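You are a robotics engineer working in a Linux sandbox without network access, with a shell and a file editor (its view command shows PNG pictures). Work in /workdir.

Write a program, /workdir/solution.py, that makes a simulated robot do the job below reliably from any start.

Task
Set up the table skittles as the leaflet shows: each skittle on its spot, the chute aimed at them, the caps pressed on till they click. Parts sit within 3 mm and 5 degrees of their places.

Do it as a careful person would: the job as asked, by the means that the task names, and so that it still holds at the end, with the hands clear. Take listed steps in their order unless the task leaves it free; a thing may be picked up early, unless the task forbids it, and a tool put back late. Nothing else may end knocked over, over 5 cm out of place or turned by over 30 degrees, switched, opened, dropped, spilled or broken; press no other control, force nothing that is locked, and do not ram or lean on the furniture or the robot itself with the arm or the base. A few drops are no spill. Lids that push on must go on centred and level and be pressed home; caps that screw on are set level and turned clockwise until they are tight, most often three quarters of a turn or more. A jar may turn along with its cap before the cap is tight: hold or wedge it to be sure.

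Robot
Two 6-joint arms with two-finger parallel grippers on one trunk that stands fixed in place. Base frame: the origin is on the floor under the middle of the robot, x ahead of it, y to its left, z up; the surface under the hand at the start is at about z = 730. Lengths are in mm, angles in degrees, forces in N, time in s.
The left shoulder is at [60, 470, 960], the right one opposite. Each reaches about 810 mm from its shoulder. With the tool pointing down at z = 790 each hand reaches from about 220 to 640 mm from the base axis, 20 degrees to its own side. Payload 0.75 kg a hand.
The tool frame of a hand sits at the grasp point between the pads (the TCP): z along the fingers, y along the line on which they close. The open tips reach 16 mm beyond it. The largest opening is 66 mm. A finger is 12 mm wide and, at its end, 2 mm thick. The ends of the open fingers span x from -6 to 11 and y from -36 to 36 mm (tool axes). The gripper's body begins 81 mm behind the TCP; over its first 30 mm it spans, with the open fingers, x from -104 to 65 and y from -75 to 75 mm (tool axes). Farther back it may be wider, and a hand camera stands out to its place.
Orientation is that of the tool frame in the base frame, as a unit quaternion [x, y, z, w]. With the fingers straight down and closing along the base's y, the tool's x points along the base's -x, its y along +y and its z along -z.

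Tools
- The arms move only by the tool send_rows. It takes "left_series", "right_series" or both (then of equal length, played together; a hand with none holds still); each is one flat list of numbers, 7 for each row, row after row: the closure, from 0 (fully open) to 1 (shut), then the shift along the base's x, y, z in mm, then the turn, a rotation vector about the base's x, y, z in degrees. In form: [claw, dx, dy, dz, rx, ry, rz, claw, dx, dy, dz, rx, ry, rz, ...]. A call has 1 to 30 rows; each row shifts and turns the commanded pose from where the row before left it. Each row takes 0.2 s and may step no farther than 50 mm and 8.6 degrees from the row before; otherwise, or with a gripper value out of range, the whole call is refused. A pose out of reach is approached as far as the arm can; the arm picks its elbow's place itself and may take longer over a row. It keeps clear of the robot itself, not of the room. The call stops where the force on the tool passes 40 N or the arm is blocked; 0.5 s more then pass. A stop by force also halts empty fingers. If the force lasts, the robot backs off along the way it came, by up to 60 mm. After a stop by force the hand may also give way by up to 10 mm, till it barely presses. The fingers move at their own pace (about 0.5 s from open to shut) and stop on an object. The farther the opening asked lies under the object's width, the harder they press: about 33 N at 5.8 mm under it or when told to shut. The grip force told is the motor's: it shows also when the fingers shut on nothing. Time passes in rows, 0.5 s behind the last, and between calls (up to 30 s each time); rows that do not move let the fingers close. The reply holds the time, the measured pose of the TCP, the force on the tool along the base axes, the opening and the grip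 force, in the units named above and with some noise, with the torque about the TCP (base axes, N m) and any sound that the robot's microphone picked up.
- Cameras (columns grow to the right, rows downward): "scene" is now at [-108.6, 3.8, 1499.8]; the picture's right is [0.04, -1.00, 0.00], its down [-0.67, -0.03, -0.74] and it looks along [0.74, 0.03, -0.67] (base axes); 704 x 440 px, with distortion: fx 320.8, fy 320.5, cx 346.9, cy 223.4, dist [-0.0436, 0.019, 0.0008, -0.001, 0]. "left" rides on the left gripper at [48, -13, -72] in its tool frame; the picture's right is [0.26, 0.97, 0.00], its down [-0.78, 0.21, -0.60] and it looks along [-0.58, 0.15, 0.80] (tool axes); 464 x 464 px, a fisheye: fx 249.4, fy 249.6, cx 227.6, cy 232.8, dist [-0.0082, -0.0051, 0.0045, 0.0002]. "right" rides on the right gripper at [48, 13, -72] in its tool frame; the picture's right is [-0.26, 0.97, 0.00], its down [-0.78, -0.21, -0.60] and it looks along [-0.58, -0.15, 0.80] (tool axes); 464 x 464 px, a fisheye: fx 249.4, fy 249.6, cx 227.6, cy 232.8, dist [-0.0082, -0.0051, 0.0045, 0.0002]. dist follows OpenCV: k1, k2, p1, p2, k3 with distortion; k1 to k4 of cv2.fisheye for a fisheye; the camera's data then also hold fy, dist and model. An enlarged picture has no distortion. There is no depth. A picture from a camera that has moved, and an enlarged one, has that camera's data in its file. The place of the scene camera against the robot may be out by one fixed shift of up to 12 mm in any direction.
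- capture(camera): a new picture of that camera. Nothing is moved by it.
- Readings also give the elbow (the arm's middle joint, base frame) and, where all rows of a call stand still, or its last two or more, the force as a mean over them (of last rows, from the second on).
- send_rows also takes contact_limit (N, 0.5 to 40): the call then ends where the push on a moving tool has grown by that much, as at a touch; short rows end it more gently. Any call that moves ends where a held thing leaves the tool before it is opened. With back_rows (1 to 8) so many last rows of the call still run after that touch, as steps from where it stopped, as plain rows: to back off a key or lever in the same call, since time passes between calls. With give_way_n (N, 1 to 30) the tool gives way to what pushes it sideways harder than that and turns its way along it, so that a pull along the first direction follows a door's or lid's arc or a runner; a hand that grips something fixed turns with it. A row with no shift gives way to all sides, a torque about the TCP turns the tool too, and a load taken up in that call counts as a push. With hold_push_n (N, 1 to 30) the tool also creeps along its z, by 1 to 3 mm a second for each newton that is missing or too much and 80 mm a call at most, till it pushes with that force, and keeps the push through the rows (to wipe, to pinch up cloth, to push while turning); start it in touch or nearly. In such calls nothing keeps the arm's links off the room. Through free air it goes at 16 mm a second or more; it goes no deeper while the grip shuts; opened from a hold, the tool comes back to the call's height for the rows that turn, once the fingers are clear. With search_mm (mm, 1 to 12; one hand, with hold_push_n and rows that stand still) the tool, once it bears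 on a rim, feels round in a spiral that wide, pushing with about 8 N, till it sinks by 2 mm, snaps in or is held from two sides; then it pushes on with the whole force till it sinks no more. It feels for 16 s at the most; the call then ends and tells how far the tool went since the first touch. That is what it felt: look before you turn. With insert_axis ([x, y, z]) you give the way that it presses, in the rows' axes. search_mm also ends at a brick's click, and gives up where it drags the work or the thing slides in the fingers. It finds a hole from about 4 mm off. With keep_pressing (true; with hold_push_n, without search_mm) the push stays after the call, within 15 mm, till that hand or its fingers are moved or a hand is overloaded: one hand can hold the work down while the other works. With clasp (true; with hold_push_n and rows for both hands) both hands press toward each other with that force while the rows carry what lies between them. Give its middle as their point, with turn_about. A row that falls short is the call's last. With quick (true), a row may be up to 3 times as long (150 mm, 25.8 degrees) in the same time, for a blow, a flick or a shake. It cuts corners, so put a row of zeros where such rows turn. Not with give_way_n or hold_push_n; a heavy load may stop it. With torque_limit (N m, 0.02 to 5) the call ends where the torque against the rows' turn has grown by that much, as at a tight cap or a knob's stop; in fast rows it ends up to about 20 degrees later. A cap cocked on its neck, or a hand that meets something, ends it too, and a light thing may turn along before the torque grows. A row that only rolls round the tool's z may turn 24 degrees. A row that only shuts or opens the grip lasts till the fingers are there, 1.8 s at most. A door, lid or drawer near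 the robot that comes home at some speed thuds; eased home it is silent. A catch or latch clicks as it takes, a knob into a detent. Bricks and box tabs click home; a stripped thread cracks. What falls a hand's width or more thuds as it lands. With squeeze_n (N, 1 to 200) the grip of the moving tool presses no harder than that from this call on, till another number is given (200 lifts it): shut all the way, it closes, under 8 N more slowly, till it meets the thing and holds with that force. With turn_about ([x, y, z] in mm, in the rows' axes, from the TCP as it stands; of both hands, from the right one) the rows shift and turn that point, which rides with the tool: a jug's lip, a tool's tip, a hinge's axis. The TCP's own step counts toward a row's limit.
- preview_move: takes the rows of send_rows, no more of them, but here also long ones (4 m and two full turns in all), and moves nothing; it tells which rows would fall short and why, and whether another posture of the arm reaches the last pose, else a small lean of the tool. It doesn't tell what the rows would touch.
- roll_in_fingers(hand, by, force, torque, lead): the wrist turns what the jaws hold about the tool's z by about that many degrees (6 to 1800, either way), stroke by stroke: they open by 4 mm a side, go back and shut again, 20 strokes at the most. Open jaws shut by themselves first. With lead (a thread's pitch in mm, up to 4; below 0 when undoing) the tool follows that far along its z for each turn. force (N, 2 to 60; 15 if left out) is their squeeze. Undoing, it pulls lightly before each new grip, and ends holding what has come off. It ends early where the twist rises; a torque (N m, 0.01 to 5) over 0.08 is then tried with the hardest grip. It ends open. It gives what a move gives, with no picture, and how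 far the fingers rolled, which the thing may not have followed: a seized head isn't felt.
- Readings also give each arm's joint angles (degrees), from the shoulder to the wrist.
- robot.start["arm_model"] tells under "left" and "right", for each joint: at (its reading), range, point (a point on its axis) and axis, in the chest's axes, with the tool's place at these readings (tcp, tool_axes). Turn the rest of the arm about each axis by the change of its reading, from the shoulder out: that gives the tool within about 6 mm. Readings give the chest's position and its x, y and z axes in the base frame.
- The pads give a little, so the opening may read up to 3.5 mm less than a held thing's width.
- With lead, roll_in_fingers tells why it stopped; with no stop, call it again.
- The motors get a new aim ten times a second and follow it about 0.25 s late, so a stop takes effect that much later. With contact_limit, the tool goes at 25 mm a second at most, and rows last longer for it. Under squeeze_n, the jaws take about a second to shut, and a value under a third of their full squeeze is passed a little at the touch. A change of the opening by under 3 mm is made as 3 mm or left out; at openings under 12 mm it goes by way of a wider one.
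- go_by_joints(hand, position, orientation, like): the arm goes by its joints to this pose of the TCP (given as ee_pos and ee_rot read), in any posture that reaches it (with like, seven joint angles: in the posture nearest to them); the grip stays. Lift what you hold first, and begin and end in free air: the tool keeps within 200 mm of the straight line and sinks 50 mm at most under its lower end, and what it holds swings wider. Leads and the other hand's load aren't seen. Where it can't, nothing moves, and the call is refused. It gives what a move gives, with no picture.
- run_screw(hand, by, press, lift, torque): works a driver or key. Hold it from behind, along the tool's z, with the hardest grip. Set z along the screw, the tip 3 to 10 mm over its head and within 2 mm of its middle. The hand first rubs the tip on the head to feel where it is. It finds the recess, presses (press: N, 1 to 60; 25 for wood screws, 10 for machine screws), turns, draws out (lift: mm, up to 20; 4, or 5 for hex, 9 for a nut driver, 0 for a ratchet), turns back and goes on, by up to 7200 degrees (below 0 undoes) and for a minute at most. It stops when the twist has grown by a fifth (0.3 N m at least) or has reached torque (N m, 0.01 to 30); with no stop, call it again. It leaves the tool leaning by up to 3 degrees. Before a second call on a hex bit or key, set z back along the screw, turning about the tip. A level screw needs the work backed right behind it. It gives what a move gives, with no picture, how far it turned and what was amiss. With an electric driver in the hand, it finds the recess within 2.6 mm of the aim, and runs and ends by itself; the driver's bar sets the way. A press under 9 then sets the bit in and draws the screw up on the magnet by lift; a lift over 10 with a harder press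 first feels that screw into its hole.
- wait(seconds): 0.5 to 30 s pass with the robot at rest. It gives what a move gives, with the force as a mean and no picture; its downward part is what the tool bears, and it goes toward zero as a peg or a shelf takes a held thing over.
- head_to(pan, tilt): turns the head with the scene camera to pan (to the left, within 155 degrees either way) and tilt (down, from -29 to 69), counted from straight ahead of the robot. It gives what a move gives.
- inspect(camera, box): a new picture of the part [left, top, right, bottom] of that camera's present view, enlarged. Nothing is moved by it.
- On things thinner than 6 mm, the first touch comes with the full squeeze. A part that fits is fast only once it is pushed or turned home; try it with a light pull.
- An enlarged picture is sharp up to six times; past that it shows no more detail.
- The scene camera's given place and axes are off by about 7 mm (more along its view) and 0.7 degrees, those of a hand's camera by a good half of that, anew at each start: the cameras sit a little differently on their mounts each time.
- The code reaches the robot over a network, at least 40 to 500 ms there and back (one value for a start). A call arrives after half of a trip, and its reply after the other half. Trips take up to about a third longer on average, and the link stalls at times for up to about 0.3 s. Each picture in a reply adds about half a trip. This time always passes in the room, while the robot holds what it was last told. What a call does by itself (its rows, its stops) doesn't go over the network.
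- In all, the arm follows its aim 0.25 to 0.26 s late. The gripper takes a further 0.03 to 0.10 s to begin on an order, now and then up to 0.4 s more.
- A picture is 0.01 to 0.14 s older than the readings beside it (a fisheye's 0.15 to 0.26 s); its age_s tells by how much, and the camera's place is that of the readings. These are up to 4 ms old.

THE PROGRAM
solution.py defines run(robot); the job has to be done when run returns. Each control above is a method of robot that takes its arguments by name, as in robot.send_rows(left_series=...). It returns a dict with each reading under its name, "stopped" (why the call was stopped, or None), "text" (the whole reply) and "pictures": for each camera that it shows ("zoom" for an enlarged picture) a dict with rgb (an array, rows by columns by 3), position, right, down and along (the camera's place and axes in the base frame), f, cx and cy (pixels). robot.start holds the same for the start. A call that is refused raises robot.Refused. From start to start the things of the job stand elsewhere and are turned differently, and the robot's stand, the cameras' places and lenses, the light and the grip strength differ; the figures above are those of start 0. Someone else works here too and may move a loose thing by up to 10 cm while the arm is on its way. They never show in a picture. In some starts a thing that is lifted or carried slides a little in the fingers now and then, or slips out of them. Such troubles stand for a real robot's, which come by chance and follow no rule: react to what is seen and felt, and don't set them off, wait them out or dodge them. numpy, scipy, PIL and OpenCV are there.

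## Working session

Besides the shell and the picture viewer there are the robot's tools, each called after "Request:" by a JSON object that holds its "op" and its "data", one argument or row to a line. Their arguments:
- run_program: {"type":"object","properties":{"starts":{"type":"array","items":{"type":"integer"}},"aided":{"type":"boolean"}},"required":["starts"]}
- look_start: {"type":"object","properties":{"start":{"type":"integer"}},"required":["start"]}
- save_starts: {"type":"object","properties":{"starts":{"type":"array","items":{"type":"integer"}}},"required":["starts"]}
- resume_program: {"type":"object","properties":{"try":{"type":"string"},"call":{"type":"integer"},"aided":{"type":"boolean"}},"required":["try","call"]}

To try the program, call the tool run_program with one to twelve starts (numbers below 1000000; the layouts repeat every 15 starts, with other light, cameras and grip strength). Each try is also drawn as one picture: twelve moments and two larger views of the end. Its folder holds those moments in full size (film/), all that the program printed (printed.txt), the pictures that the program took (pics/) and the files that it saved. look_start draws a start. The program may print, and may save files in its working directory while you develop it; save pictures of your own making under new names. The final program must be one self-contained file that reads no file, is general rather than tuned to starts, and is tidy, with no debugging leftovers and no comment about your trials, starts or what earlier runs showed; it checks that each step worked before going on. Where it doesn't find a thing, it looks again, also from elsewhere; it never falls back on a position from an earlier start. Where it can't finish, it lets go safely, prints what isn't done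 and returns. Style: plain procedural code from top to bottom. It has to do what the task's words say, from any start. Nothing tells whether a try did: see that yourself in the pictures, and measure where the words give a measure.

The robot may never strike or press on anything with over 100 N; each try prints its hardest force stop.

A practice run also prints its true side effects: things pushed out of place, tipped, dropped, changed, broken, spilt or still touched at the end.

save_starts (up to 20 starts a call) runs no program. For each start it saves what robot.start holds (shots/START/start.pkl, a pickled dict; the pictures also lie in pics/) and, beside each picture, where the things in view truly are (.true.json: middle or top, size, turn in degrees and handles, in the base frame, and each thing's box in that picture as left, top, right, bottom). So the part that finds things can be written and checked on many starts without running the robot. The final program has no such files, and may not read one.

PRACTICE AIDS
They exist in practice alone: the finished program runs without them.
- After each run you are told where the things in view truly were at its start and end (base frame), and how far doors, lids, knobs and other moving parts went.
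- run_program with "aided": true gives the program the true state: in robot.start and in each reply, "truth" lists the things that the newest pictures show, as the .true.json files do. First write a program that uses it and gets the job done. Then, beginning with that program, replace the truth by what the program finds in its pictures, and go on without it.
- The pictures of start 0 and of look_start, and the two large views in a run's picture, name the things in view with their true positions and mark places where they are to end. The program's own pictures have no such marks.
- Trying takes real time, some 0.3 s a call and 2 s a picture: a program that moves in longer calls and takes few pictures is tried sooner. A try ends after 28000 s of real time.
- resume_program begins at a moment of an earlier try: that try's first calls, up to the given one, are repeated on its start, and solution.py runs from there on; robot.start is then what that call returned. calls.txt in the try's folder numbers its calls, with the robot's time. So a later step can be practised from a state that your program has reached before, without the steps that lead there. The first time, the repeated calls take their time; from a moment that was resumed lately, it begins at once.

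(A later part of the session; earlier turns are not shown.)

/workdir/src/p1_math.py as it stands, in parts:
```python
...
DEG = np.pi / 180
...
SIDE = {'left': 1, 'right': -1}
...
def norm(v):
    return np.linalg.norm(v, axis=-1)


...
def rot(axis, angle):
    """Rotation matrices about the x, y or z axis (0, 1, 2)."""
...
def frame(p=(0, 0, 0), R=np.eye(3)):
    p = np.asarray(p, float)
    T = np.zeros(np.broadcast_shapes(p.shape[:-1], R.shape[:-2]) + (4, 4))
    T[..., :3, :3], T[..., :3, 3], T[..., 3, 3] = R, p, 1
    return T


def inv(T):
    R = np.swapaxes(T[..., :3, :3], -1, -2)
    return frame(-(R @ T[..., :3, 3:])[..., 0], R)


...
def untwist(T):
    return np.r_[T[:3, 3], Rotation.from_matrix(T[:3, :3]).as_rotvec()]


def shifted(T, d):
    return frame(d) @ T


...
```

View /workdir/v/a.png

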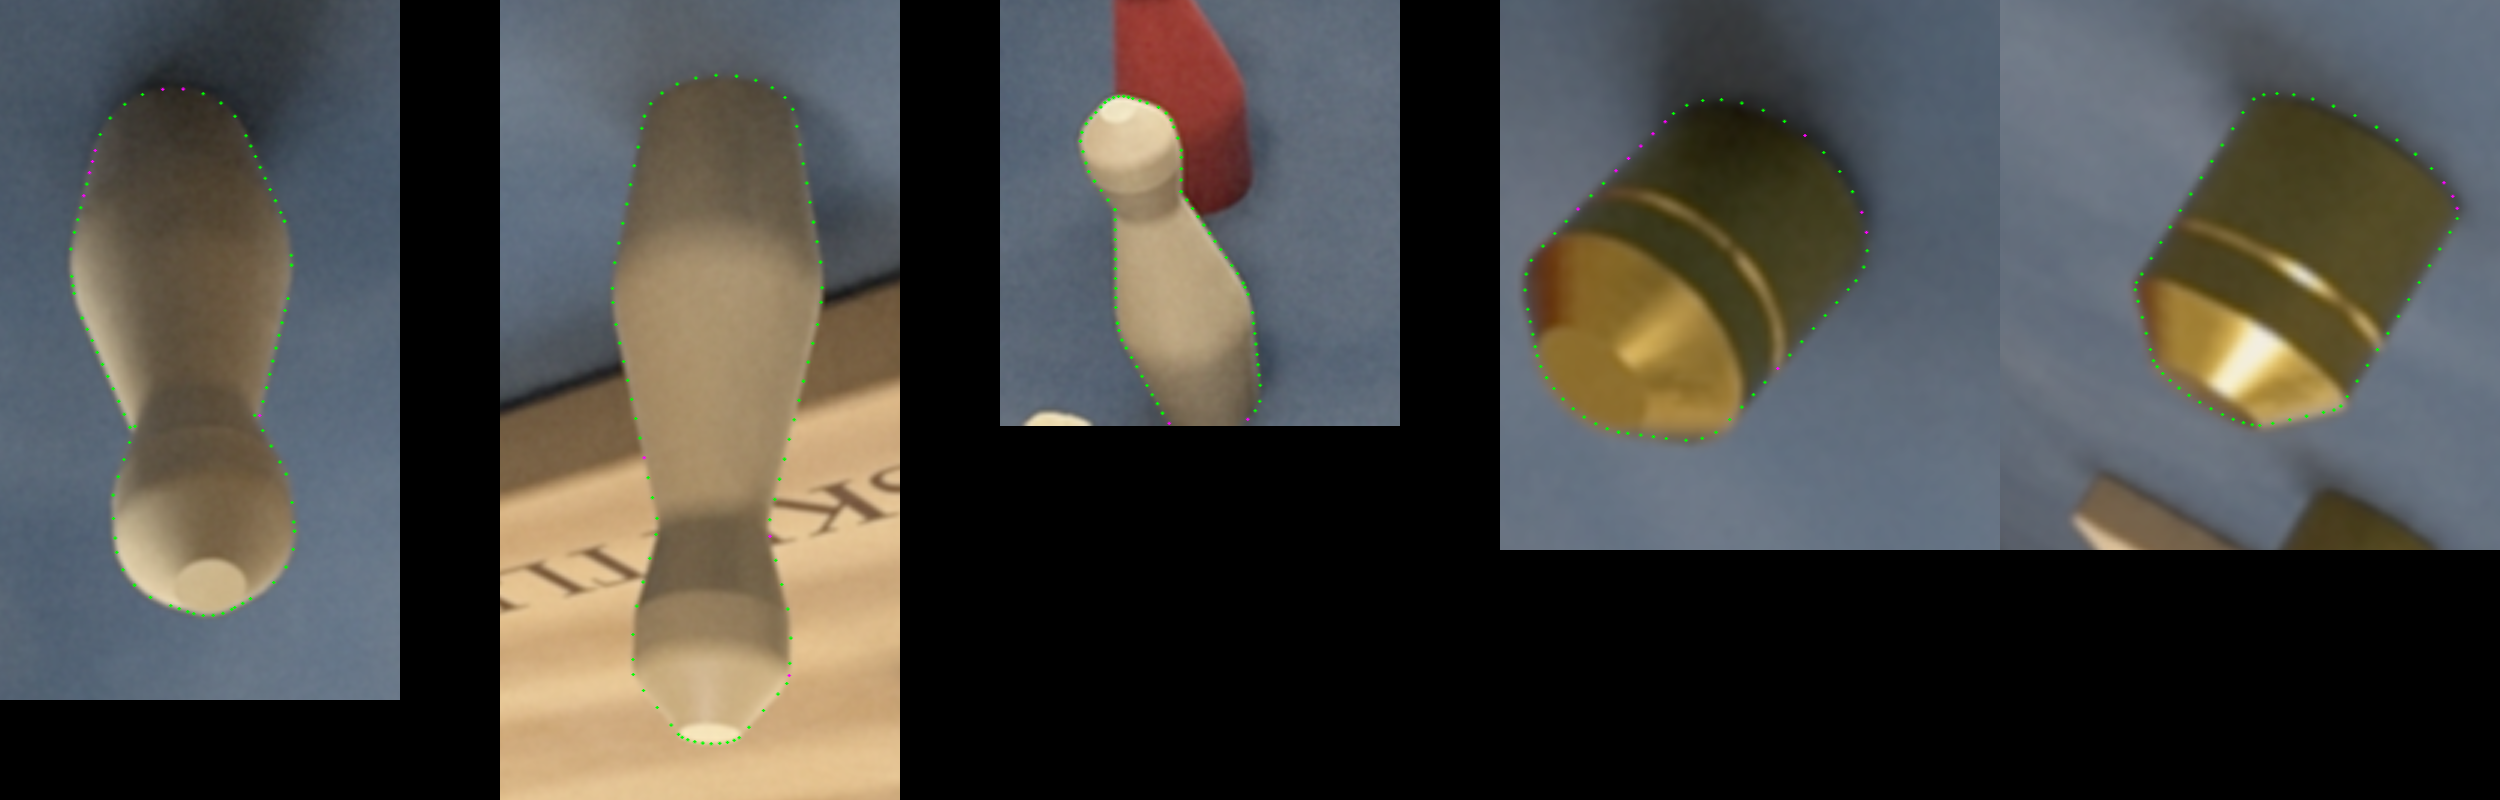

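```bash
cd /workdir
cat > src/p4_arm.py <<'E'


# ---------------------------------------------------------------- the arm

UPPER_ARM, FOREARM, HAND = np.array([60.0, 0, 300]), 300.0, 199.7
FLANGE = rot(1, np.pi / 2)
SLACK = np.array([0.17, 0.8, 0.65, 0.25, 0.35, 0.22]) * DEG


def shoulder(hand):
    return np.array([60.0, 470.0 * SIDE[hand], 960.0])


def forward(hand, q):
    """The tool's pose, as the robot reads it, at the joint angles q."""
    R = rot(2, q[..., 0]) @ rot(1, q[..., 1])
    p = shoulder(hand) + R @ UPPER_ARM
    R = R @ rot(1, q[..., 2] - np.pi / 2)
    p = p + R[..., 0] * FOREARM
    R = R @ rot(0, q[..., 3]) @ rot(1, q[..., 4]) @ rot(0, q[..., 5])
    return frame(p + R[..., 0] * HAND, R @ FLANGE)


def backward(hand, T):
    """The joint angles for read poses of the tool; the arm is stretched where they are out of reach."""
    wrist = T[..., :3, 3] - T[..., :3, 2] * HAND - shoulder(hand)
    waist, out, upper = np.arctan2(wrist[..., 1], wrist[..., 0]), norm(wrist[..., :2]), norm(UPPER_ARM)
    cosine = (upper ** 2 + norm(wrist) ** 2 - FOREARM ** 2) / (2 * upper * norm(wrist))
    first = np.arctan2(out, wrist[..., 2]) - np.arccos(np.clip(cosine, -1, 1))
    second = np.arctan2(out - upper * np.sin(first), wrist[..., 2] - upper * np.cos(first))
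    lift = first - np.arctan2(UPPER_ARM[0], UPPER_ARM[2])
    M = np.swapaxes(rot(2, waist) @ rot(1, second - np.pi / 2), -1, -2) @ T[..., :3, :3] @ FLANGE.T
    return np.stack([waist, lift, second - lift, np.arctan2(M[..., 1, 0], -M[..., 2, 0]),
                     np.arccos(np.clip(M[..., 0, 0], -1, 1)), np.arctan2(M[..., 0, 1], M[..., 0, 2])], -1)


def read_pose(reply, hand):
    return frame(reply[hand + '_ee_pos'], Rotation.from_quat(reply[hand + '_ee_rot']).as_matrix())


def take_reading(arm, reply):
    hand = arm['hand']
    arm['q'] = backward(hand, read_pose(reply, hand))
    arm['opening'] = reply[hand + '_opening']
    arm['force'] = np.array(reply[hand + '_wrist_force'])
E
cat > dev/exp3.py <<'E'
import pickle
LOG=[]
def play(robot,arm,aims,tag,**kw):
    T=forward(arm['hand'],np.array([arm['aim'],*aims])); rows=[]
    for A,B in zip(T,T[1:]):
        rows.append([arm['claw'],*(B[:3,3]-A[:3,3]),*(Rotation.from_matrix(B[:3,:3]@A[:3,:3].T).as_rotvec()/DEG)])
    for i in range(0,len(rows),30):
        r=robot.send_rows(**{arm['hand']+'_series':[float(x) for row in rows[i:i+30] for x in row]},**kw)
        if r['stopped']: print('STOP',r['text'])
    arm['aim']=np.array(aims[-1]); take_reading(arm,r); note(arm,r,tag); return r
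def note(arm,r,tag):
    LOG.append(dict(tag=tag,hand=arm['hand'],aim=arm['aim'].copy(),q=arm['q'].copy(),way=arm['way'].copy(),goal=arm.get('goal'),t=r['time_s'],F=r[arm['hand']+'_wrist_force'],M=r[arm['hand']+'_wrist_torque']))
def err(arm): 
    A=forward(arm['hand'],arm['q']); B=forward(arm['hand'],arm['goal']); return np.r_[A[:3,3]-B[:3,3],norm(untwist(inv(A)@B)[3:])/DEG].round(1)
def go(robot,arm,goal,relax,tag,step=25):
    arm['goal']=goal
    d=goal-arm['q']; A=forward(arm['hand'],arm['q']); B=forward(arm['hand'],goal)
    n=int(np.ceil(max(norm(A[:3,3]-B[:3,3])/step,abs(d).sum()/(6*DEG),1e-3)))
    ask=abs(d)>np.array([.03,.03,.04,.06,.06,.1])*DEG
    arm['way']=np.where(ask,np.sign(d),arm['way'])
    aims=[np.where(ask,arm['q']+d*(k+1)/n+arm['bias']+arm['way']*SLACK,arm['aim']) for k in range(n)]
    edge=aims[-1]
    if relax: aims+=[edge]*2+[np.where(ask,goal+arm['bias'],arm['aim'])]
    else: aims+=[edge]
    play(robot,arm,aims,tag)
    arm['bias']=np.where(ask,arm['bias']+goal-arm['q'],arm['bias'])
    return err(arm)
def orient(yaw,tilt,az): return rot(2,az*DEG)@rot(1,-tilt*DEG)@rot(2,(yaw-az)*DEG)@np.diag([-1.,1,-1])
def run(robot):
    np.set_printoptions(suppress=True,linewidth=200)
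    rng=np.random.default_rng(0)
    for h in ['left','right']:
        s=SIDE[h]
        arm=dict(hand=h,claw=0.,way=np.zeros(6),bias=np.zeros(6))
        T=frame([300,480*s,1050],orient(0,0,0))
        r=robot.go_by_joints(hand=h,position=list(T[:3,3]),orientation=list(Rotation.from_matrix(T[:3,:3]).as_quat())); print(r['text'])
        take_reading(arm,r); arm['aim']=backward(h,T); note(arm,r,'gbj')
        for k,(p,o) in enumerate([([400,250*s,900],(-30*s,0,0)),([560,120*s,900],(-35*s,30,-35*s)),([330,20*s,900],(0,10,-60*s))]*2):
            relax=k>=3
            T=frame(p,orient(*o)); out=[go(robot,arm,backward(h,T),relax,'far',35)]
            T=shifted(T,[0,0,-25]); out.append(go(robot,arm,backward(h,T),relax,'down'))
            for i in range(2): out.append(go(robot,arm,backward(h,T),relax,'fix'))
            r=robot.wait(seconds=2); take_reading(arm,r); note(arm,r,'wait'); out.append(err(arm))
            print(h,relax,*out); out=[]
            T=shifted(T,[*rng.normal(0,2,2),-8])
            for i in range(3): out.append(go(robot,arm,backward(h,T),relax,'side'))
            T=shifted(T,[0,0,-15]); out.append(go(robot,arm,backward(h,T),relax,'down'))
            r=robot.wait(seconds=2); take_reading(arm,r); note(arm,r,'wait'); out.append(err(arm))
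            print('      ',*out)
            go(robot,arm,backward(h,shifted(T,[0,0,60])),relax,'up')
        if h=='left': go(robot,arm,backward(h,frame([300,480*s,1050],orient(0,0,0))),1,'far',35)
    arm['claw']=1.
    T=frame([330,-20,790],orient(60,10,60)); go(robot,arm,backward(h,T),0,'far')
    for k in range(16):
        T=shifted(T,[0,0,-6]); arm['goal']=g=backward(h,T); play(robot,arm,[g+arm['bias']+arm['way']*SLACK]*3,'press'); print(T[2,3],err(arm),arm['force'])
        if arm['force'][2]>24: break
    go(robot,arm,backward(h,frame([330,-20,800],orient(60,10,60))),0,'far')
    pickle.dump(LOG,open('log.pkl','wb'))
E
cat src/p1_math.py src/p4_arm.py dev/exp3.py > solution.py
```

```text
(no output)
```

Request:
{"op": "run_program", "data": {
  "starts": [0]
}}

```text
start 0: the program ran to its end; ended at 265 s after 147 calls; force stops 0; side effects: none; picture: runs/006_start0/film.png
truly, at the start (base frame, mm): skittle board middle [525.0, -70.0, 759.0], turned -90.0 degrees; side rail middle [656.0, 55.0, 745.0], turned -92.0 degrees; side rail middle [663.0, -181.0, 745.0], turned -92.0 degrees; green back board middle [778.0, -389.0, 755.0], turned 44.0 degrees; red chute middle [733.0, 377.0, 762.0], turned 153.0 degrees; pale skittle middle [514.0, 222.0, 766.0], turned 55.0 degrees; pale skittle middle [459.0, 215.0, 766.0], turned 146.0 degrees; pale skittle middle [463.0, 317.0, 766.0], turned 124.0 degrees; pale skittle middle [585.0, 218.0, 766.0], turned -116.0 degrees; red skittle middle [638.0, 224.0, 766.0], turned -178.0 degrees; pale skittle middle [509.0, 290.0, 766.0], turned -72.0 degrees; pale skittle middle [362.0, 203.0, 766.0], turned 10.0 degrees; pale skittle middle [393.0, 139.0, 766.0], turned -105.0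 degrees; pale skittle middle [287.0, 284.0, 766.0], turned -173.0 degrees; cream ball middle [518.0, -337.0, 744.0], turned -151.0 degrees; cream ball middle [366.0, -224.0, 744.0], turned -175.0 degrees
truly, at the end (base frame, mm): skittle board middle [525.0, -70.0, 759.0], turned -90.0 degrees; side rail middle [656.0, 55.0, 745.0], turned -92.0 degrees; side rail middle [663.0, -181.0, 745.0], turned -92.0 degrees; green back board middle [778.0, -389.0, 755.0], turned 44.0 degrees; red chute middle [733.0, 377.0, 762.0], turned 153.0 degrees; pale skittle middle [514.0, 222.0, 766.0], turned 55.0 degrees; pale skittle middle [459.0, 215.0, 766.0], turned 146.0 degrees; pale skittle middle [463.0, 317.0, 766.0], turned 124.0 degrees; pale skittle middle [585.0, 218.0, 766.0], turned -116.0 degrees; red skittle middle [638.0, 224.0, 766.0], turned -178.0 degrees; pale skittle middle [509.0, 290.0, 766.0], turned -72.0 degrees; pale skittle middle [362.0, 203.0, 766.0], turned 10.0 degrees; pale skittle middle [393.0, 139.0, 766.0], turned -105.0 degrees; pale skittle middle [287.0, 284.0, 766.0], turned -173.0 degrees; cream ball middle [366.0, -224.0, 744.0], turned -175.0 degrees; brass cap middle [263.0, -267.0, 739.0], turned -12.0 degrees
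130.9
left_ee_pos: [297.9, 480.2, 1055.0]
left_ee_rot: [0.001, 1.0, 0.001, 0.011]
left_wrist_force: [-1.8, -0.2, -1.2]
left_wrist_torque: [0.02, 0.02, -0.05]
left_opening: 66.0
left_gripper_force: 0.0
left_joint angles: [-2.4, -23.8, 0.0, 114.5, -0.1, 88.0, -2.5]
left_elbow: [-6.0, 467.2, 1259.1]
right_ee_pos: [303.4, -479.2, 1044.9]
right_ee_rot: [-0.002, 1.0, -0.001, -0.009]
right_wrist_force: [3.5, 0.0, 1.6]
right_wrist_torque: [0.0, -0.14, -0.02]
right_opening: 66.0
right_gripper_force: 0.1
right_joint angles: [-2.1, -21.1, 0.0, 114.3, -0.1, 87.8, -2.3]
right_elbow: [8.0, -468.0, 1260.9]
chest position: [-0.0, 0.2, 960.0]
chest axes: [[1.0, -0.0001, 0.0], [0.0001, 1.0, 0.0], [0.0, 0.0, 1.0]]
head pan, tilt: [2.2, 42.1]
right False [-1.2  1.4 -6.7  0.9] [-1.9 -5.  -2.5  0.8] [1.  2.4 1.7 0.4] [-0.8 -1.5 -1.7  0.4] [-1.  -1.8 -1.7  0.4]
       [ 0.1 -1.4  0.1  0.3] [0.8 2.3 2.5 0.3] [-0.8 -2.3 -2.3  0.4] [-2.4  0.8 -1.   0.5] [-2.7  0.9 -1.4  0.5]
right False [-2.8  3.4  2.6  0.6] [ 1.3 -2.4 -3.8  0.6] [-2.1  0.6 -6.6  0.5] [ 1.1 -1.2 -0.7  0.5] [ 1.9 -1.1  1.1  0.5]
       [-2.5  1.1 -0.7  0.3] [1.7 0.8 2.8 0.6] [-0.2 -1.2 -0.2  0.3] [0.6 1.9 5.6 0.8] [0.4 1.7 4.5 0.8]
right False [-2.9 -1.9 -1.4  0.6] [4.3 2.6 8.2 1.1] [-0.5  0.6 -0.5  0.3] [-0.9 -1.3 -2.5  0.4] [-1.  -1.8 -2.4  0.5]
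       [-0.8 -1.1  1.   0.6] [1.6 1.7 1.1 0.1] [-0.9 -2.  -6.4  0.3] [-0.1  1.1  4.   0.6] [-1.1  1.2  2.7  0.4]
right True [-0.7 -0.8  0.4  0.5] [0.1 1.5 3.8 0.4] [ 0.4 -0.6 -1.4  0.3] [2.2 1.3 2.4 0.3] [2.2 1.2 2.3 0.3]
       [-1.7 -0.5 -1.4  0.5] [ 1.2 -0.2  0.5  0.4] [-0.3 -1.  -1.9  0.1] [-2.1  0.3  1.6  0.3] [-1.6  0.5  2.   0.3]
right True [-0.3  1.9  2.2  0.6] [-1.5 -2.  -2.5  0.5] [0.3 1.  2.  0.5] [-0.2 -0.7 -0.6  0.5] [ 0.  -0.5 -0.4  0.4]
       [ 0.2  1.3 -0.1  0.5] [0.5 0.7 0.9 0.3] [-0.3 -0.1 -1.5  0.2] [ 0.3 -0.9 -0.8  0.7] [ 0.4 -0.4 -0.4  0.6]
right True [-2.7 -1.5 -2.3  0.7] [0.4 2.2 6.4 1.1] [-1.   0.5  0.7  0.3] [2.  0.3 0.2 0.5] [2.  0.5 0.5 0.5]
       [-0.1 -0.1  1.7  0.5] [0.5 1.1 2.3 0.5] [-1.1 -2.  -0.9  0.5] [0.4 0.8 1.1 0.2] [0.6 1.5 1.2 0.3]
784.0 [ 0.  -2.7 -0.9  0.5] [ 0.9 -0.1  1.7]
778.0 [-0.5 -2.  -1.7  0.5] [ 0.  -1.   1.7]
772.0 [-0.4 -1.8 -1.2  0.4] [ 0.  -0.6  1.4]
766.0 [-0.6 -1.7 -0.6  0.5] [ 0.9 -0.7  1. ]
760.0 [-0.5 -1.6 -0.4  0.4] [-0.1 -1.5  1.3]
754.0 [-0.8 -2.1 -1.6  0.6] [-1.2 -1.5  1.8]
748.0 [-1.1 -2.4 -1.7  0.6] [-1.7 -1.3  2.9]
742.0 [-0.9 -2.3  4.3  0.5] [-6.1 -9.  15.3]
736.0 [-0.8 -2.1 10.2  0.5] [-11.1 -18.3  25.1]
```

```bash
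cd /workdir && head -c 1500 runs/006_start0/printed.txt | head -8; grep -A1 "^left [TF]" runs/006_start0/printed.txt; python3 - <<'E'
import pickle,numpy as np
np.set_printoptions(suppress=True,linewidth=220,precision=2,floatmode='fixed',sign=' ')
L=pickle.load(open('runs/006_start0/log.pkl','rb'))
R=[l for l in L if l['hand']=='right']
for a,b in list(zip(R,R[1:]))[:24]+list(zip(R,R[1:]))[33:46]:
    d=np.degrees
    print(f"{b['tag']:5s} {b['t']-a['t']:4.1f}",'daim',d(b['aim']-a['aim']),'dq',d(b['q']-a['q']),'aim-q',d(b['aim']-b['q']))
E
```

```text
time_s: 1.6
left_ee_pos: [303.9, 478.7, 1046.3]
left_ee_rot: [-0.001, 1.0, -0.002, -0.007]
left_wrist_force: [2.3, -0.4, 1.8]
left_wrist_torque: [0.0, -0.1, 0.02]
left_opening: 66.0
left_gripper_force: 0.1
left_joint angles: [-2.2, -21.2, 0.0, 114.1, 0.2, 87.9, -2.2]
left False [-1.   1.7 -8.8  1.1] [-2.5  0.3 -0.8  0.5] [3.3 0.  1.8 0.6] [-1.9 -0.1 -1.3  0.4] [-2.4  0.  -1.5  0.4]
       [-0.4  0.9 -0.4  0.3] [-0.4 -0.  -0.4  0.3] [-0.2  0.8 -0.2  0.2] [-0.1  0.5 -0.2  0.3] [-0.8  0.7 -1.1  0.2]
left False [-0.6 -0.4  0.2  0.3] [-0.5  0.9 -1.6  0.4] [ 2.5 -0.8  1.2  0.4] [-2.3  0.6 -5.1  0.7] [-2.8  0.6 -5.3  0.7]
       [ 1.  -0.2  2.6  0.3] [-1.3 -0.1 -2.4  0.1] [1.4 1.1 1.9 0.3] [-1.1  0.5 -2.3  0.5] [-1.7  0.6 -3.4  0.4]
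left False [-3.1  3.  -0.8  0.1] [ 1.7 -1.6  6.   0.9] [ 0.2 -0.9  0.3  0.4] [ 1.  -1.8  1.4  0.5] [ 1.2 -2.3  1.7  0.4]
       [-1.7 -0.2 -2.3  0.4] [ 0.5 -0.3  1.1  0.3] [-1.3  0.9 -4.7  0.7] [-0.1 -0.5  2.3  0.5] [-0.4 -0.3  1.5  0.3]
left True [-0.8  2.4  1.3  0.3] [ 0.8 -0.7  2.5  0.5] [-0.5  1.2 -0.6  0.4] [ 0.5 -1.9  0.1  0.3] [ 0.8 -1.8  0.5  0.3]
       [1.4 1.4 1.8 0.2] [-1.4 -1.2 -0.2  0.4] [ 0.7 -0.3 -0.1  0.2] [-1.1  0.  -0.1  0.4] [-0.9 -0.3  0.4  0.3]
left True [-0.2 -0.1  2.   0.4] [-2.6  1.7 -1.3  0.6] [ 2.6 -1.9  1.7  0.3] [-3.5  2.5 -8.9  1.1] [-3.2  2.3 -8.3  1. ]
       [ 1.7 -1.2  5.7  0.8] [-0.6  1.1  0.4  0.6] [-2.1 -1.6 -1.5  0.3] [0.9 0.8 2.9 0.5] [1.1 0.7 3.1 0.5]
left True [ 0.   0.4 -1.6  0.3] [0.  0.6 6.9 0.6] [ 1.4 -1.7  1.8  0.3] [ 0.1  0.3 -2.   0.3] [ 0.   0.3 -2.   0.3]
       [-1.9  0.7 -1.   0.6] [ 3.2 -1.4  1.9  0.6] [-2.7  1.8 -2.1  0.8] [-1.2 -0.6  1.3  0.2] [-0.7 -1.1  2.   0.2]
far    4.8 daim [ 35.46  38.55 -13.84   0.25 -24.91   5.51] dq [ 35.13  37.37 -13.12   0.31 -24.47   5.63] aim-q [-0.02 -0.19 -0.58  0.09 -0.22 -0.24]
down   1.1 daim [-0.53  1.25  3.36 -0.66 -4.11 -0.90] dq [-0.55  1.11  2.84 -0.38 -4.21 -1.30] aim-q [-0.00 -0.05 -0.07 -0.19 -0.12  0.16]
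fix    1.0 daim [ 0.70  0.15 -2.09  0.72  0.80  1.28] dq [ 0.60  0.21 -1.26  0.14  0.30  1.47] aim-q [ 0.10 -0.11 -0.89  0.40  0.38 -0.03]
fix    0.9 daim [-0.58 -1.66  1.77  0.08 -0.89 -1.07] dq [-0.52  0.01  0.74  0.46 -0.28 -1.23] aim-q [ 0.03 -1.78  0.14  0.02 -0.23  0.13]
wait   2.6 daim [ 0.00  0.00  0.00  0.00  0.00  0.00] dq [-0.02 -0.05  0.08  0.00 -0.03 -0.02] aim-q [ 0.05 -1.73  0.05  0.02 -0.20  0.15]
side   0.9 daim [ 0.93  1.66  1.33 -0.88 -1.64  1.35] dq [ 0.57 -0.03  1.44 -0.68 -1.71  1.03] aim-q [ 0.41 -0.04 -0.06 -0.18 -0.14  0.47]
side   1.0 daim [ 0.04  0.14 -1.50  0.80  0.80 -0.54] dq [ 0.17  0.10 -0.69  0.52  0.45  0.01] aim-q [ 0.28  0.01 -0.87  0.11  0.21 -0.08]
side   1.1 daim [-0.47  0.05  1.79 -0.71 -1.06 -0.11] dq [-0.24  0.07  0.97 -0.43 -0.68 -0.37] aim-q [ 0.06 -0.02 -0.06 -0.17 -0.16  0.18]
down   0.9 daim [ 0.45  1.54  0.45  0.72 -2.17  0.70] dq [ 0.28  1.62  0.56  0.53 -1.95  0.46] aim-q [ 0.23 -0.10 -0.17  0.02 -0.38  0.43]
wait   2.6 daim [ 0.00  0.00  0.00  0.00  0.00  0.00] dq [ 0.04  0.01  0.07  0.00 -0.09  0.03] aim-q [ 0.20 -0.11 -0.24  0.02 -0.29  0.40]
up     1.5 daim [-0.51 -7.29 -5.97 -0.81 10.66 -0.63] dq [-0.29 -5.22 -5.60 -0.59 10.38  0.01] aim-q [-0.02 -2.18 -0.61 -0.20 -0.02 -0.24]
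far    3.6 daim [  2.20  23.76 -28.39   0.79 -24.44  -3.46] dq [  2.18  21.73 -28.01   0.73 -24.07  -3.72] aim-q [ 0.00 -0.15 -0.99 -0.14 -0.39  0.02]
down   1.1 daim [-0.66  2.25  2.70 -0.94 -3.28  0.70] dq [-0.42  2.67  1.28 -1.17 -3.17  0.84] aim-q [-0.23 -0.57  0.44  0.09 -0.49 -0.11]
fix    1.0 daim [ 0.45 -2.02  0.13  1.23 -0.10 -1.02] dq [ 0.21  0.01  0.56  1.03 -0.58 -0.58] aim-q [ 0.01 -2.60  0.01  0.29 -0.01 -0.54]
fix    0.9 daim [-0.44 -0.43 -1.73 -0.80  1.18  0.00] dq [-0.22 -0.25 -0.68 -0.46  0.73 -0.45] aim-q [-0.21 -2.78 -1.04 -0.05  0.44 -0.09]
wait   2.6 daim [ 0.00  0.00  0.00  0.00  0.00  0.00] dq [-0.03 -0.05 -0.24 -0.03  0.19 -0.01] aim-q [-0.19 -2.73 -0.80 -0.02  0.26 -0.08]
side   0.9 daim [ 0.48 -0.09  3.04  0.64 -2.53  0.49] dq [ 0.38 -0.19  2.34  0.23 -2.06  0.88] aim-q [-0.08 -2.63 -0.10  0.39 -0.21 -0.47]
side   1.0 daim [-0.55  1.75 -1.66  0.00  0.00 -0.80] dq [-0.32  0.01 -0.48  0.37 -0.28 -0.75] aim-q [-0.31 -0.90 -1.28  0.02  0.07 -0.53]
side   0.9 daim [ 0.46  0.13  1.42 -0.56  0.75  0.82] dq [ 0.07  0.00  0.39 -0.65  0.24  0.30] aim-q [ 0.07 -0.77 -0.24  0.12  0.57 -0.01]
down   1.0 daim [ 0.04  1.42  0.49  0.72 -2.66  0.00] dq [ 0.04  1.04  0.16  0.81 -1.68  0.22] aim-q [ 0.07 -0.40  0.09  0.03 -0.42 -0.23]
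wait   2.6 daim [ 0.00  0.00  0.00  0.00  0.00  0.00] dq [-0.02  0.09  0.03  0.08 -0.01 -0.07] aim-q [ 0.09 -0.48  0.06 -0.05 -0.40 -0.16]
up     1.3 daim [ 0.00 -5.79 -4.97 -1.09  8.98  0.00] dq [ 0.03 -3.73 -3.70 -1.18  8.22 -0.07] aim-q [ 0.06 -2.55 -1.21  0.04  0.36 -0.08]
far    4.6 daim [23.95 -4.78  6.32  1.23 19.28 58.94] dq [24.00 -4.97  5.57  1.03 19.44 59.04] aim-q [ 0.01 -2.35 -0.46  0.23  0.20 -0.18]
down   1.1 daim [-0.40  3.50  1.56 -0.80 -4.68 -0.63] dq [-0.35  1.54  0.64 -0.19 -3.70 -0.87] aim-q [-0.04 -0.40  0.46 -0.38 -0.77  0.07]
far    5.4 daim [-25.75 -14.26  26.20  -0.48  -1.59 -55.85] dq [-25.89 -15.52  26.15  -0.39  -1.83 -55.99] aim-q [ 0.03 -1.28 -0.75  0.17  0.30 -0.09]
down   1.5 daim [ 0.00  2.70  1.38  0.16 -3.65  0.00] dq [ 0.02  2.31  1.16  0.46 -3.36 -0.21] aim-q [ 0.01 -0.89 -0.53 -0.12  0.01  0.12]
fix    1.4 daim [-0.03  0.40  0.22 -0.30 -0.29 -0.08] dq [-0.07  0.49  0.38 -0.47 -0.62 -0.09] aim-q [ 0.06 -0.98 -0.70  0.05  0.34  0.12]
fix    1.3 daim [ 0.03 -0.09 -0.16  0.17  0.33  0.21] dq [-0.02  0.01 -0.86  0.25  0.78  0.32] aim-q [ 0.11 -1.08 -0.00 -0.04 -0.11  0.01]
wait   2.6 daim [ 0.00  0.00  0.00  0.00  0.00  0.00] dq [-0.01  0.00  0.02  0.00 -0.02 -0.01] aim-q [ 0.12 -1.09 -0.02 -0.04 -0.08  0.02]
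side   1.3 daim [ 0.23  0.97  0.78 -0.09 -1.61  0.00] dq [ 0.39  1.00  1.03 -0.26 -1.60 -0.05] aim-q [-0.04 -1.11 -0.27  0.13 -0.10  0.08]
side   1.4 daim [-0.15  0.00 -0.27  0.17  0.00  0.07] dq [-0.37  0.02 -0.47  0.43  0.08  0.13] aim-q [ 0.18 -1.14 -0.08 -0.12 -0.18  0.02]
side   1.4 daim [ 0.22 -0.03  0.20 -0.26  0.01  0.00] dq [ 0.18  0.03  0.49 -0.39 -0.42  0.02] aim-q [ 0.22 -1.19 -0.38  0.01  0.25 -0.00]
down   1.3 daim [ 0.04  1.46  0.63  0.13 -2.12  0.00] dq [ 0.11  1.06  0.91  0.44 -1.97 -0.27] aim-q [ 0.14 -0.80 -0.66 -0.30  0.09  0.27]
wait   2.5 daim [ 0.00  0.00  0.00  0.00  0.00  0.00] dq [-0.01  0.04 -0.16 -0.00  0.12 -0.01] aim-q [ 0.16 -0.84 -0.50 -0.30 -0.02  0.28]
up     2.0 daim [-0.08 -5.12 -4.84 -0.31  9.92  0.01] dq [-0.04 -4.56 -5.24 -0.82 10.15  0.38] aim-q [ 0.12 -1.39 -0.11  0.22 -0.26 -0.08]
far    4.0 daim [  1.88  21.03 -27.19   0.53 -24.24  -3.21] dq [  1.90  20.87 -27.20   1.19 -24.44  -3.90] aim-q [ 0.10 -1.23 -0.09 -0.45 -0.06  0.61]
down   1.5 daim [ 0.00  1.98  1.80 -0.67 -3.41  0.69] dq [-0.02  1.90  2.31 -1.03 -3.43  1.00] aim-q [ 0.12 -1.15 -0.60 -0.09 -0.04  0.30]
```

```bash
cd /workdir && python3 - <<'E'
s=open('dev/exp3.py').read().split('def run(')[0]
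s=s.replace("t=r['time_s'],","t=r['time_s'],p=r[arm['hand']+'_ee_pos'],el=r[arm['hand']+'_elbow'],ja=r[arm['hand']+'_joint angles'],")
s+='''
def run(robot):
    h='right'; s=-1
    arm=dict(hand=h,claw=0.,way=np.zeros(6),bias=np.zeros(6))
    T=frame([420,-250,880],orient(30,15,30))
    r=robot.go_by_joints(hand=h,position=list(T[:3,3]),orientation=list(Rotation.from_matrix(T[:3,:3]).as_quat()))
    take_reading(arm,r); arm['aim']=backward(h,T); note(arm,r,'gbj')
    for i in range(3): play(robot,arm,[arm['aim']],'zero')
    for j,st,n in [(0,.06,10),(2,.15,12),(1,.2,12),(4,.1,10)]:
        for sg in (1,-1,-1,1)[:4 if j==0 else 2]:
            for i in range(n+(4 if sg<0 else 0)): play(robot,arm,[arm['aim']+np.eye(6)[j]*st*sg*DEG],f'j{j}')
    for rows in (1,1,4,4,10):
        for sg in (1,-1): play(robot,arm,[arm['aim']+np.eye(6)[0]*sg*DEG*(k+1)/rows for k in range(rows)],f'w{rows}')
    pickle.dump(LOG,open('log.pkl','wb'))
'''
open('dev/exp4.py','w').write(s)
E
cat src/p1_math.py src/p4_arm.py dev/exp4.py > solution.py
```

```text
(no output)
```

Request:
{"op": "run_program", "data": {
  "starts": [0]
}}

```text
start 0: the program ran to its end; ended at 115 s after 142 calls; force stops 0; side effects: none; picture: runs/007_start0/film.png
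truly, at the start (base frame, mm): skittle board middle [525.0, -70.0, 759.0], turned -90.0 degrees; side rail middle [656.0, 55.0, 745.0], turned -92.0 degrees; side rail middle [663.0, -181.0, 745.0], turned -92.0 degrees; green back board middle [778.0, -389.0, 755.0], turned 44.0 degrees; red chute middle [733.0, 377.0, 762.0], turned 153.0 degrees; pale skittle middle [514.0, 222.0, 766.0], turned 55.0 degrees; pale skittle middle [459.0, 215.0, 766.0], turned 146.0 degrees; pale skittle middle [463.0, 317.0, 766.0], turned 124.0 degrees; pale skittle middle [585.0, 218.0, 766.0], turned -116.0 degrees; red skittle middle [638.0, 224.0, 766.0], turned -178.0 degrees; pale skittle middle [509.0, 290.0, 766.0], turned -72.0 degrees; pale skittle middle [362.0, 203.0, 766.0], turned 10.0 degrees; pale skittle middle [393.0, 139.0, 766.0], turned -105.0 degrees; pale skittle middle [287.0, 284.0, 766.0], turned -173.0 degrees; cream ball middle [518.0, -337.0, 744.0], turned -151.0 degrees; cream ball middle [366.0, -224.0, 744.0], turned -175.0 degrees
truly, at the end (base frame, mm): skittle board middle [525.0, -70.0, 759.0], turned -90.0 degrees; side rail middle [656.0, 55.0, 745.0], turned -92.0 degrees; side rail middle [663.0, -181.0, 745.0], turned -92.0 degrees; green back board middle [778.0, -389.0, 755.0], turned 44.0 degrees; red chute middle [733.0, 377.0, 762.0], turned 153.0 degrees; pale skittle middle [514.0, 222.0, 766.0], turned 55.0 degrees; pale skittle middle [459.0, 215.0, 766.0], turned 146.0 degrees; pale skittle middle [463.0, 317.0, 766.0], turned 124.0 degrees; pale skittle middle [585.0, 218.0, 766.0], turned -116.0 degrees; red skittle middle [638.0, 224.0, 766.0], turned -178.0 degrees; pale skittle middle [509.0, 290.0, 766.0], turned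 -72.0 degrees; pale skittle middle [362.0, 203.0, 766.0], turned 10.0 degrees; pale skittle middle [393.0, 139.0, 766.0], turned -105.0 degrees; pale skittle middle [287.0, 284.0, 766.0], turned -173.0 degrees; cream ball middle [518.0, -337.0, 744.0], turned -151.0 degrees; cream ball middle [366.0, -224.0, 744.0], turned -175.0 degrees
```

```bash
cd /workdir && python3 - <<'E'
import pickle,numpy as np
np.set_printoptions(suppress=True,linewidth=250,precision=2,floatmode='fixed',sign=' ')
R=pickle.load(open('runs/007_start0/log.pkl','rb'))
d=np.degrees
for l in R[:4]: print(l['tag'],l['p'],d(l['aim']-l['q']),l['F'],l['M'])
for j in (0,2,1,4):
    S=[l for l in R if l['tag']==f'j{j}']
    a=np.array([d(l['aim']-R[0]['aim']) for l in S]); q=np.array([d(l['q']-R[0]['aim']) for l in S])
    print(j,'aim',a[:,j]); print('  q  ',q[:,j]); print(' others range',np.ptp(q,axis=0))
for l in R[-10:]: print(l['tag'],d(l['aim']-l['q']))
E
```

```text
gbj [416.5, -249.8, 864.8] [-0.36 -2.28  0.39  0.26 -0.55 -0.68] [2.6, 1.8, -0.9] [-0.04, 0.04, 0.01]
zero [416.3, -250.1, 864.7] [-0.34 -2.24  0.30  0.26 -0.51 -0.65] [3.3, 2.5, -0.9] [-0.05, 0.09, -0.03]
zero [416.2, -250.2, 864.7] [-0.33 -2.22  0.27  0.26 -0.50 -0.65] [2.3, 1.7, -1.5] [-0.06, 0.09, -0.04]
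zero [416.2, -250.3, 864.8] [-0.32 -2.20  0.26  0.25 -0.51 -0.63] [3.2, 2.3, -1.1] [0.01, 0.07, -0.03]
0 aim [ 0.06  0.12  0.18  0.24  0.30  0.36  0.42  0.48  0.54  0.60  0.54  0.48  0.42  0.36  0.30  0.24  0.18  0.12  0.06  0.00 -0.06 -0.12 -0.18 -0.24 -0.30 -0.36 -0.42 -0.48 -0.54 -0.60 -0.66 -0.72 -0.78 -0.84 -0.90 -0.96 -1.02 -1.08 -1.02 -0.96 -0.90
 -0.84 -0.78 -0.72 -0.66 -0.60 -0.54 -0.48]
  q   [ 0.29  0.28  0.25  0.24  0.25  0.23  0.28  0.26  0.46  0.46  0.48  0.48  0.47  0.47  0.48  0.38  0.38  0.22  0.22  0.12 -0.00 -0.01 -0.11 -0.16 -0.29 -0.30 -0.37 -0.33 -0.40 -0.44 -0.44 -0.57 -0.60 -0.61 -0.70 -0.84 -0.84 -0.85 -0.86 -0.88 -0.87
 -0.87 -0.77 -0.75 -0.89 -0.89 -0.87 -0.75]
 others range [ 1.37  0.77  0.59  0.69  0.55  1.03]
2 aim [ 0.15  0.30  0.45  0.60  0.75  0.90  1.05  1.20  1.35  1.50  1.65  1.80  1.65  1.50  1.35  1.20  1.05  0.90  0.75  0.60  0.45  0.30  0.15  0.00 -0.15 -0.30 -0.45 -0.60]
  q   [ 0.31  0.53  0.58  0.99  0.95  0.95  1.15  1.62  1.55  1.55  1.84  2.14  2.18  2.13  1.89  1.74  1.71  1.67  1.48  1.23  1.18  0.91  0.70  0.69  0.56  0.59  0.25  0.08]
 others range [ 0.22  0.30  2.10  0.46  0.77  0.76]
1 aim [ 0.20  0.40  0.60  0.80  1.00  1.20  1.40  1.60  1.80  2.00  2.20  2.40  2.20  2.00  1.80  1.60  1.40  1.20  1.00  0.80  0.60  0.40  0.20 -0.00 -0.20 -0.40 -0.60 -0.80]
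  q   [ 1.15  1.18  1.17  1.17  1.16  1.29  1.46  1.90  1.90  2.01  2.34  2.45  2.47  2.56  2.54  2.50  2.55  2.55  2.53  2.54  2.53  2.46  2.22  2.14  1.79  1.79  1.72  1.17]
 others range [ 0.11  1.41  0.42  0.62  0.46  0.57]
4 aim [ 0.10  0.20  0.30  0.40  0.50  0.60  0.70  0.80  0.90  1.00  0.90  0.80  0.70  0.60  0.50  0.40  0.30  0.20  0.10  0.00 -0.10 -0.20 -0.30 -0.40]
  q   [-0.04 -0.03 -0.02 -0.00  0.30  0.33  0.35  1.07  1.09  1.13  1.22  1.27  1.12  0.83  0.83  0.85  0.89  0.73  0.76  0.81 -0.23 -0.26 -0.27 -0.33]
 others range [ 0.18  0.41  0.32  0.57  1.59  0.59]
w1 [ 0.41 -1.49 -0.34 -0.26 -0.05  0.35]
w1 [ 0.14 -1.48 -0.27 -0.32 -0.27  0.50]
w1 [ 0.26 -1.40 -0.40 -0.13  0.04 -0.00]
w1 [-0.01 -1.40 -0.44 -0.33  0.09  0.39]
w4 [ 0.03 -1.38 -0.38  0.02 -0.26 -0.33]
w4 [-0.17 -1.42 -0.32 -0.10 -0.05  0.07]
w4 [ 0.20 -1.37 -0.38 -0.11 -0.02 -0.07]
w4 [-0.06 -1.36 -0.32 -0.19 -0.12  0.47]
w10 [ 0.22 -1.32 -0.33 -0.19 -0.22  0.11]
w10 [ 0.01 -1.27 -0.37 -0.36 -0.13  0.54]
```

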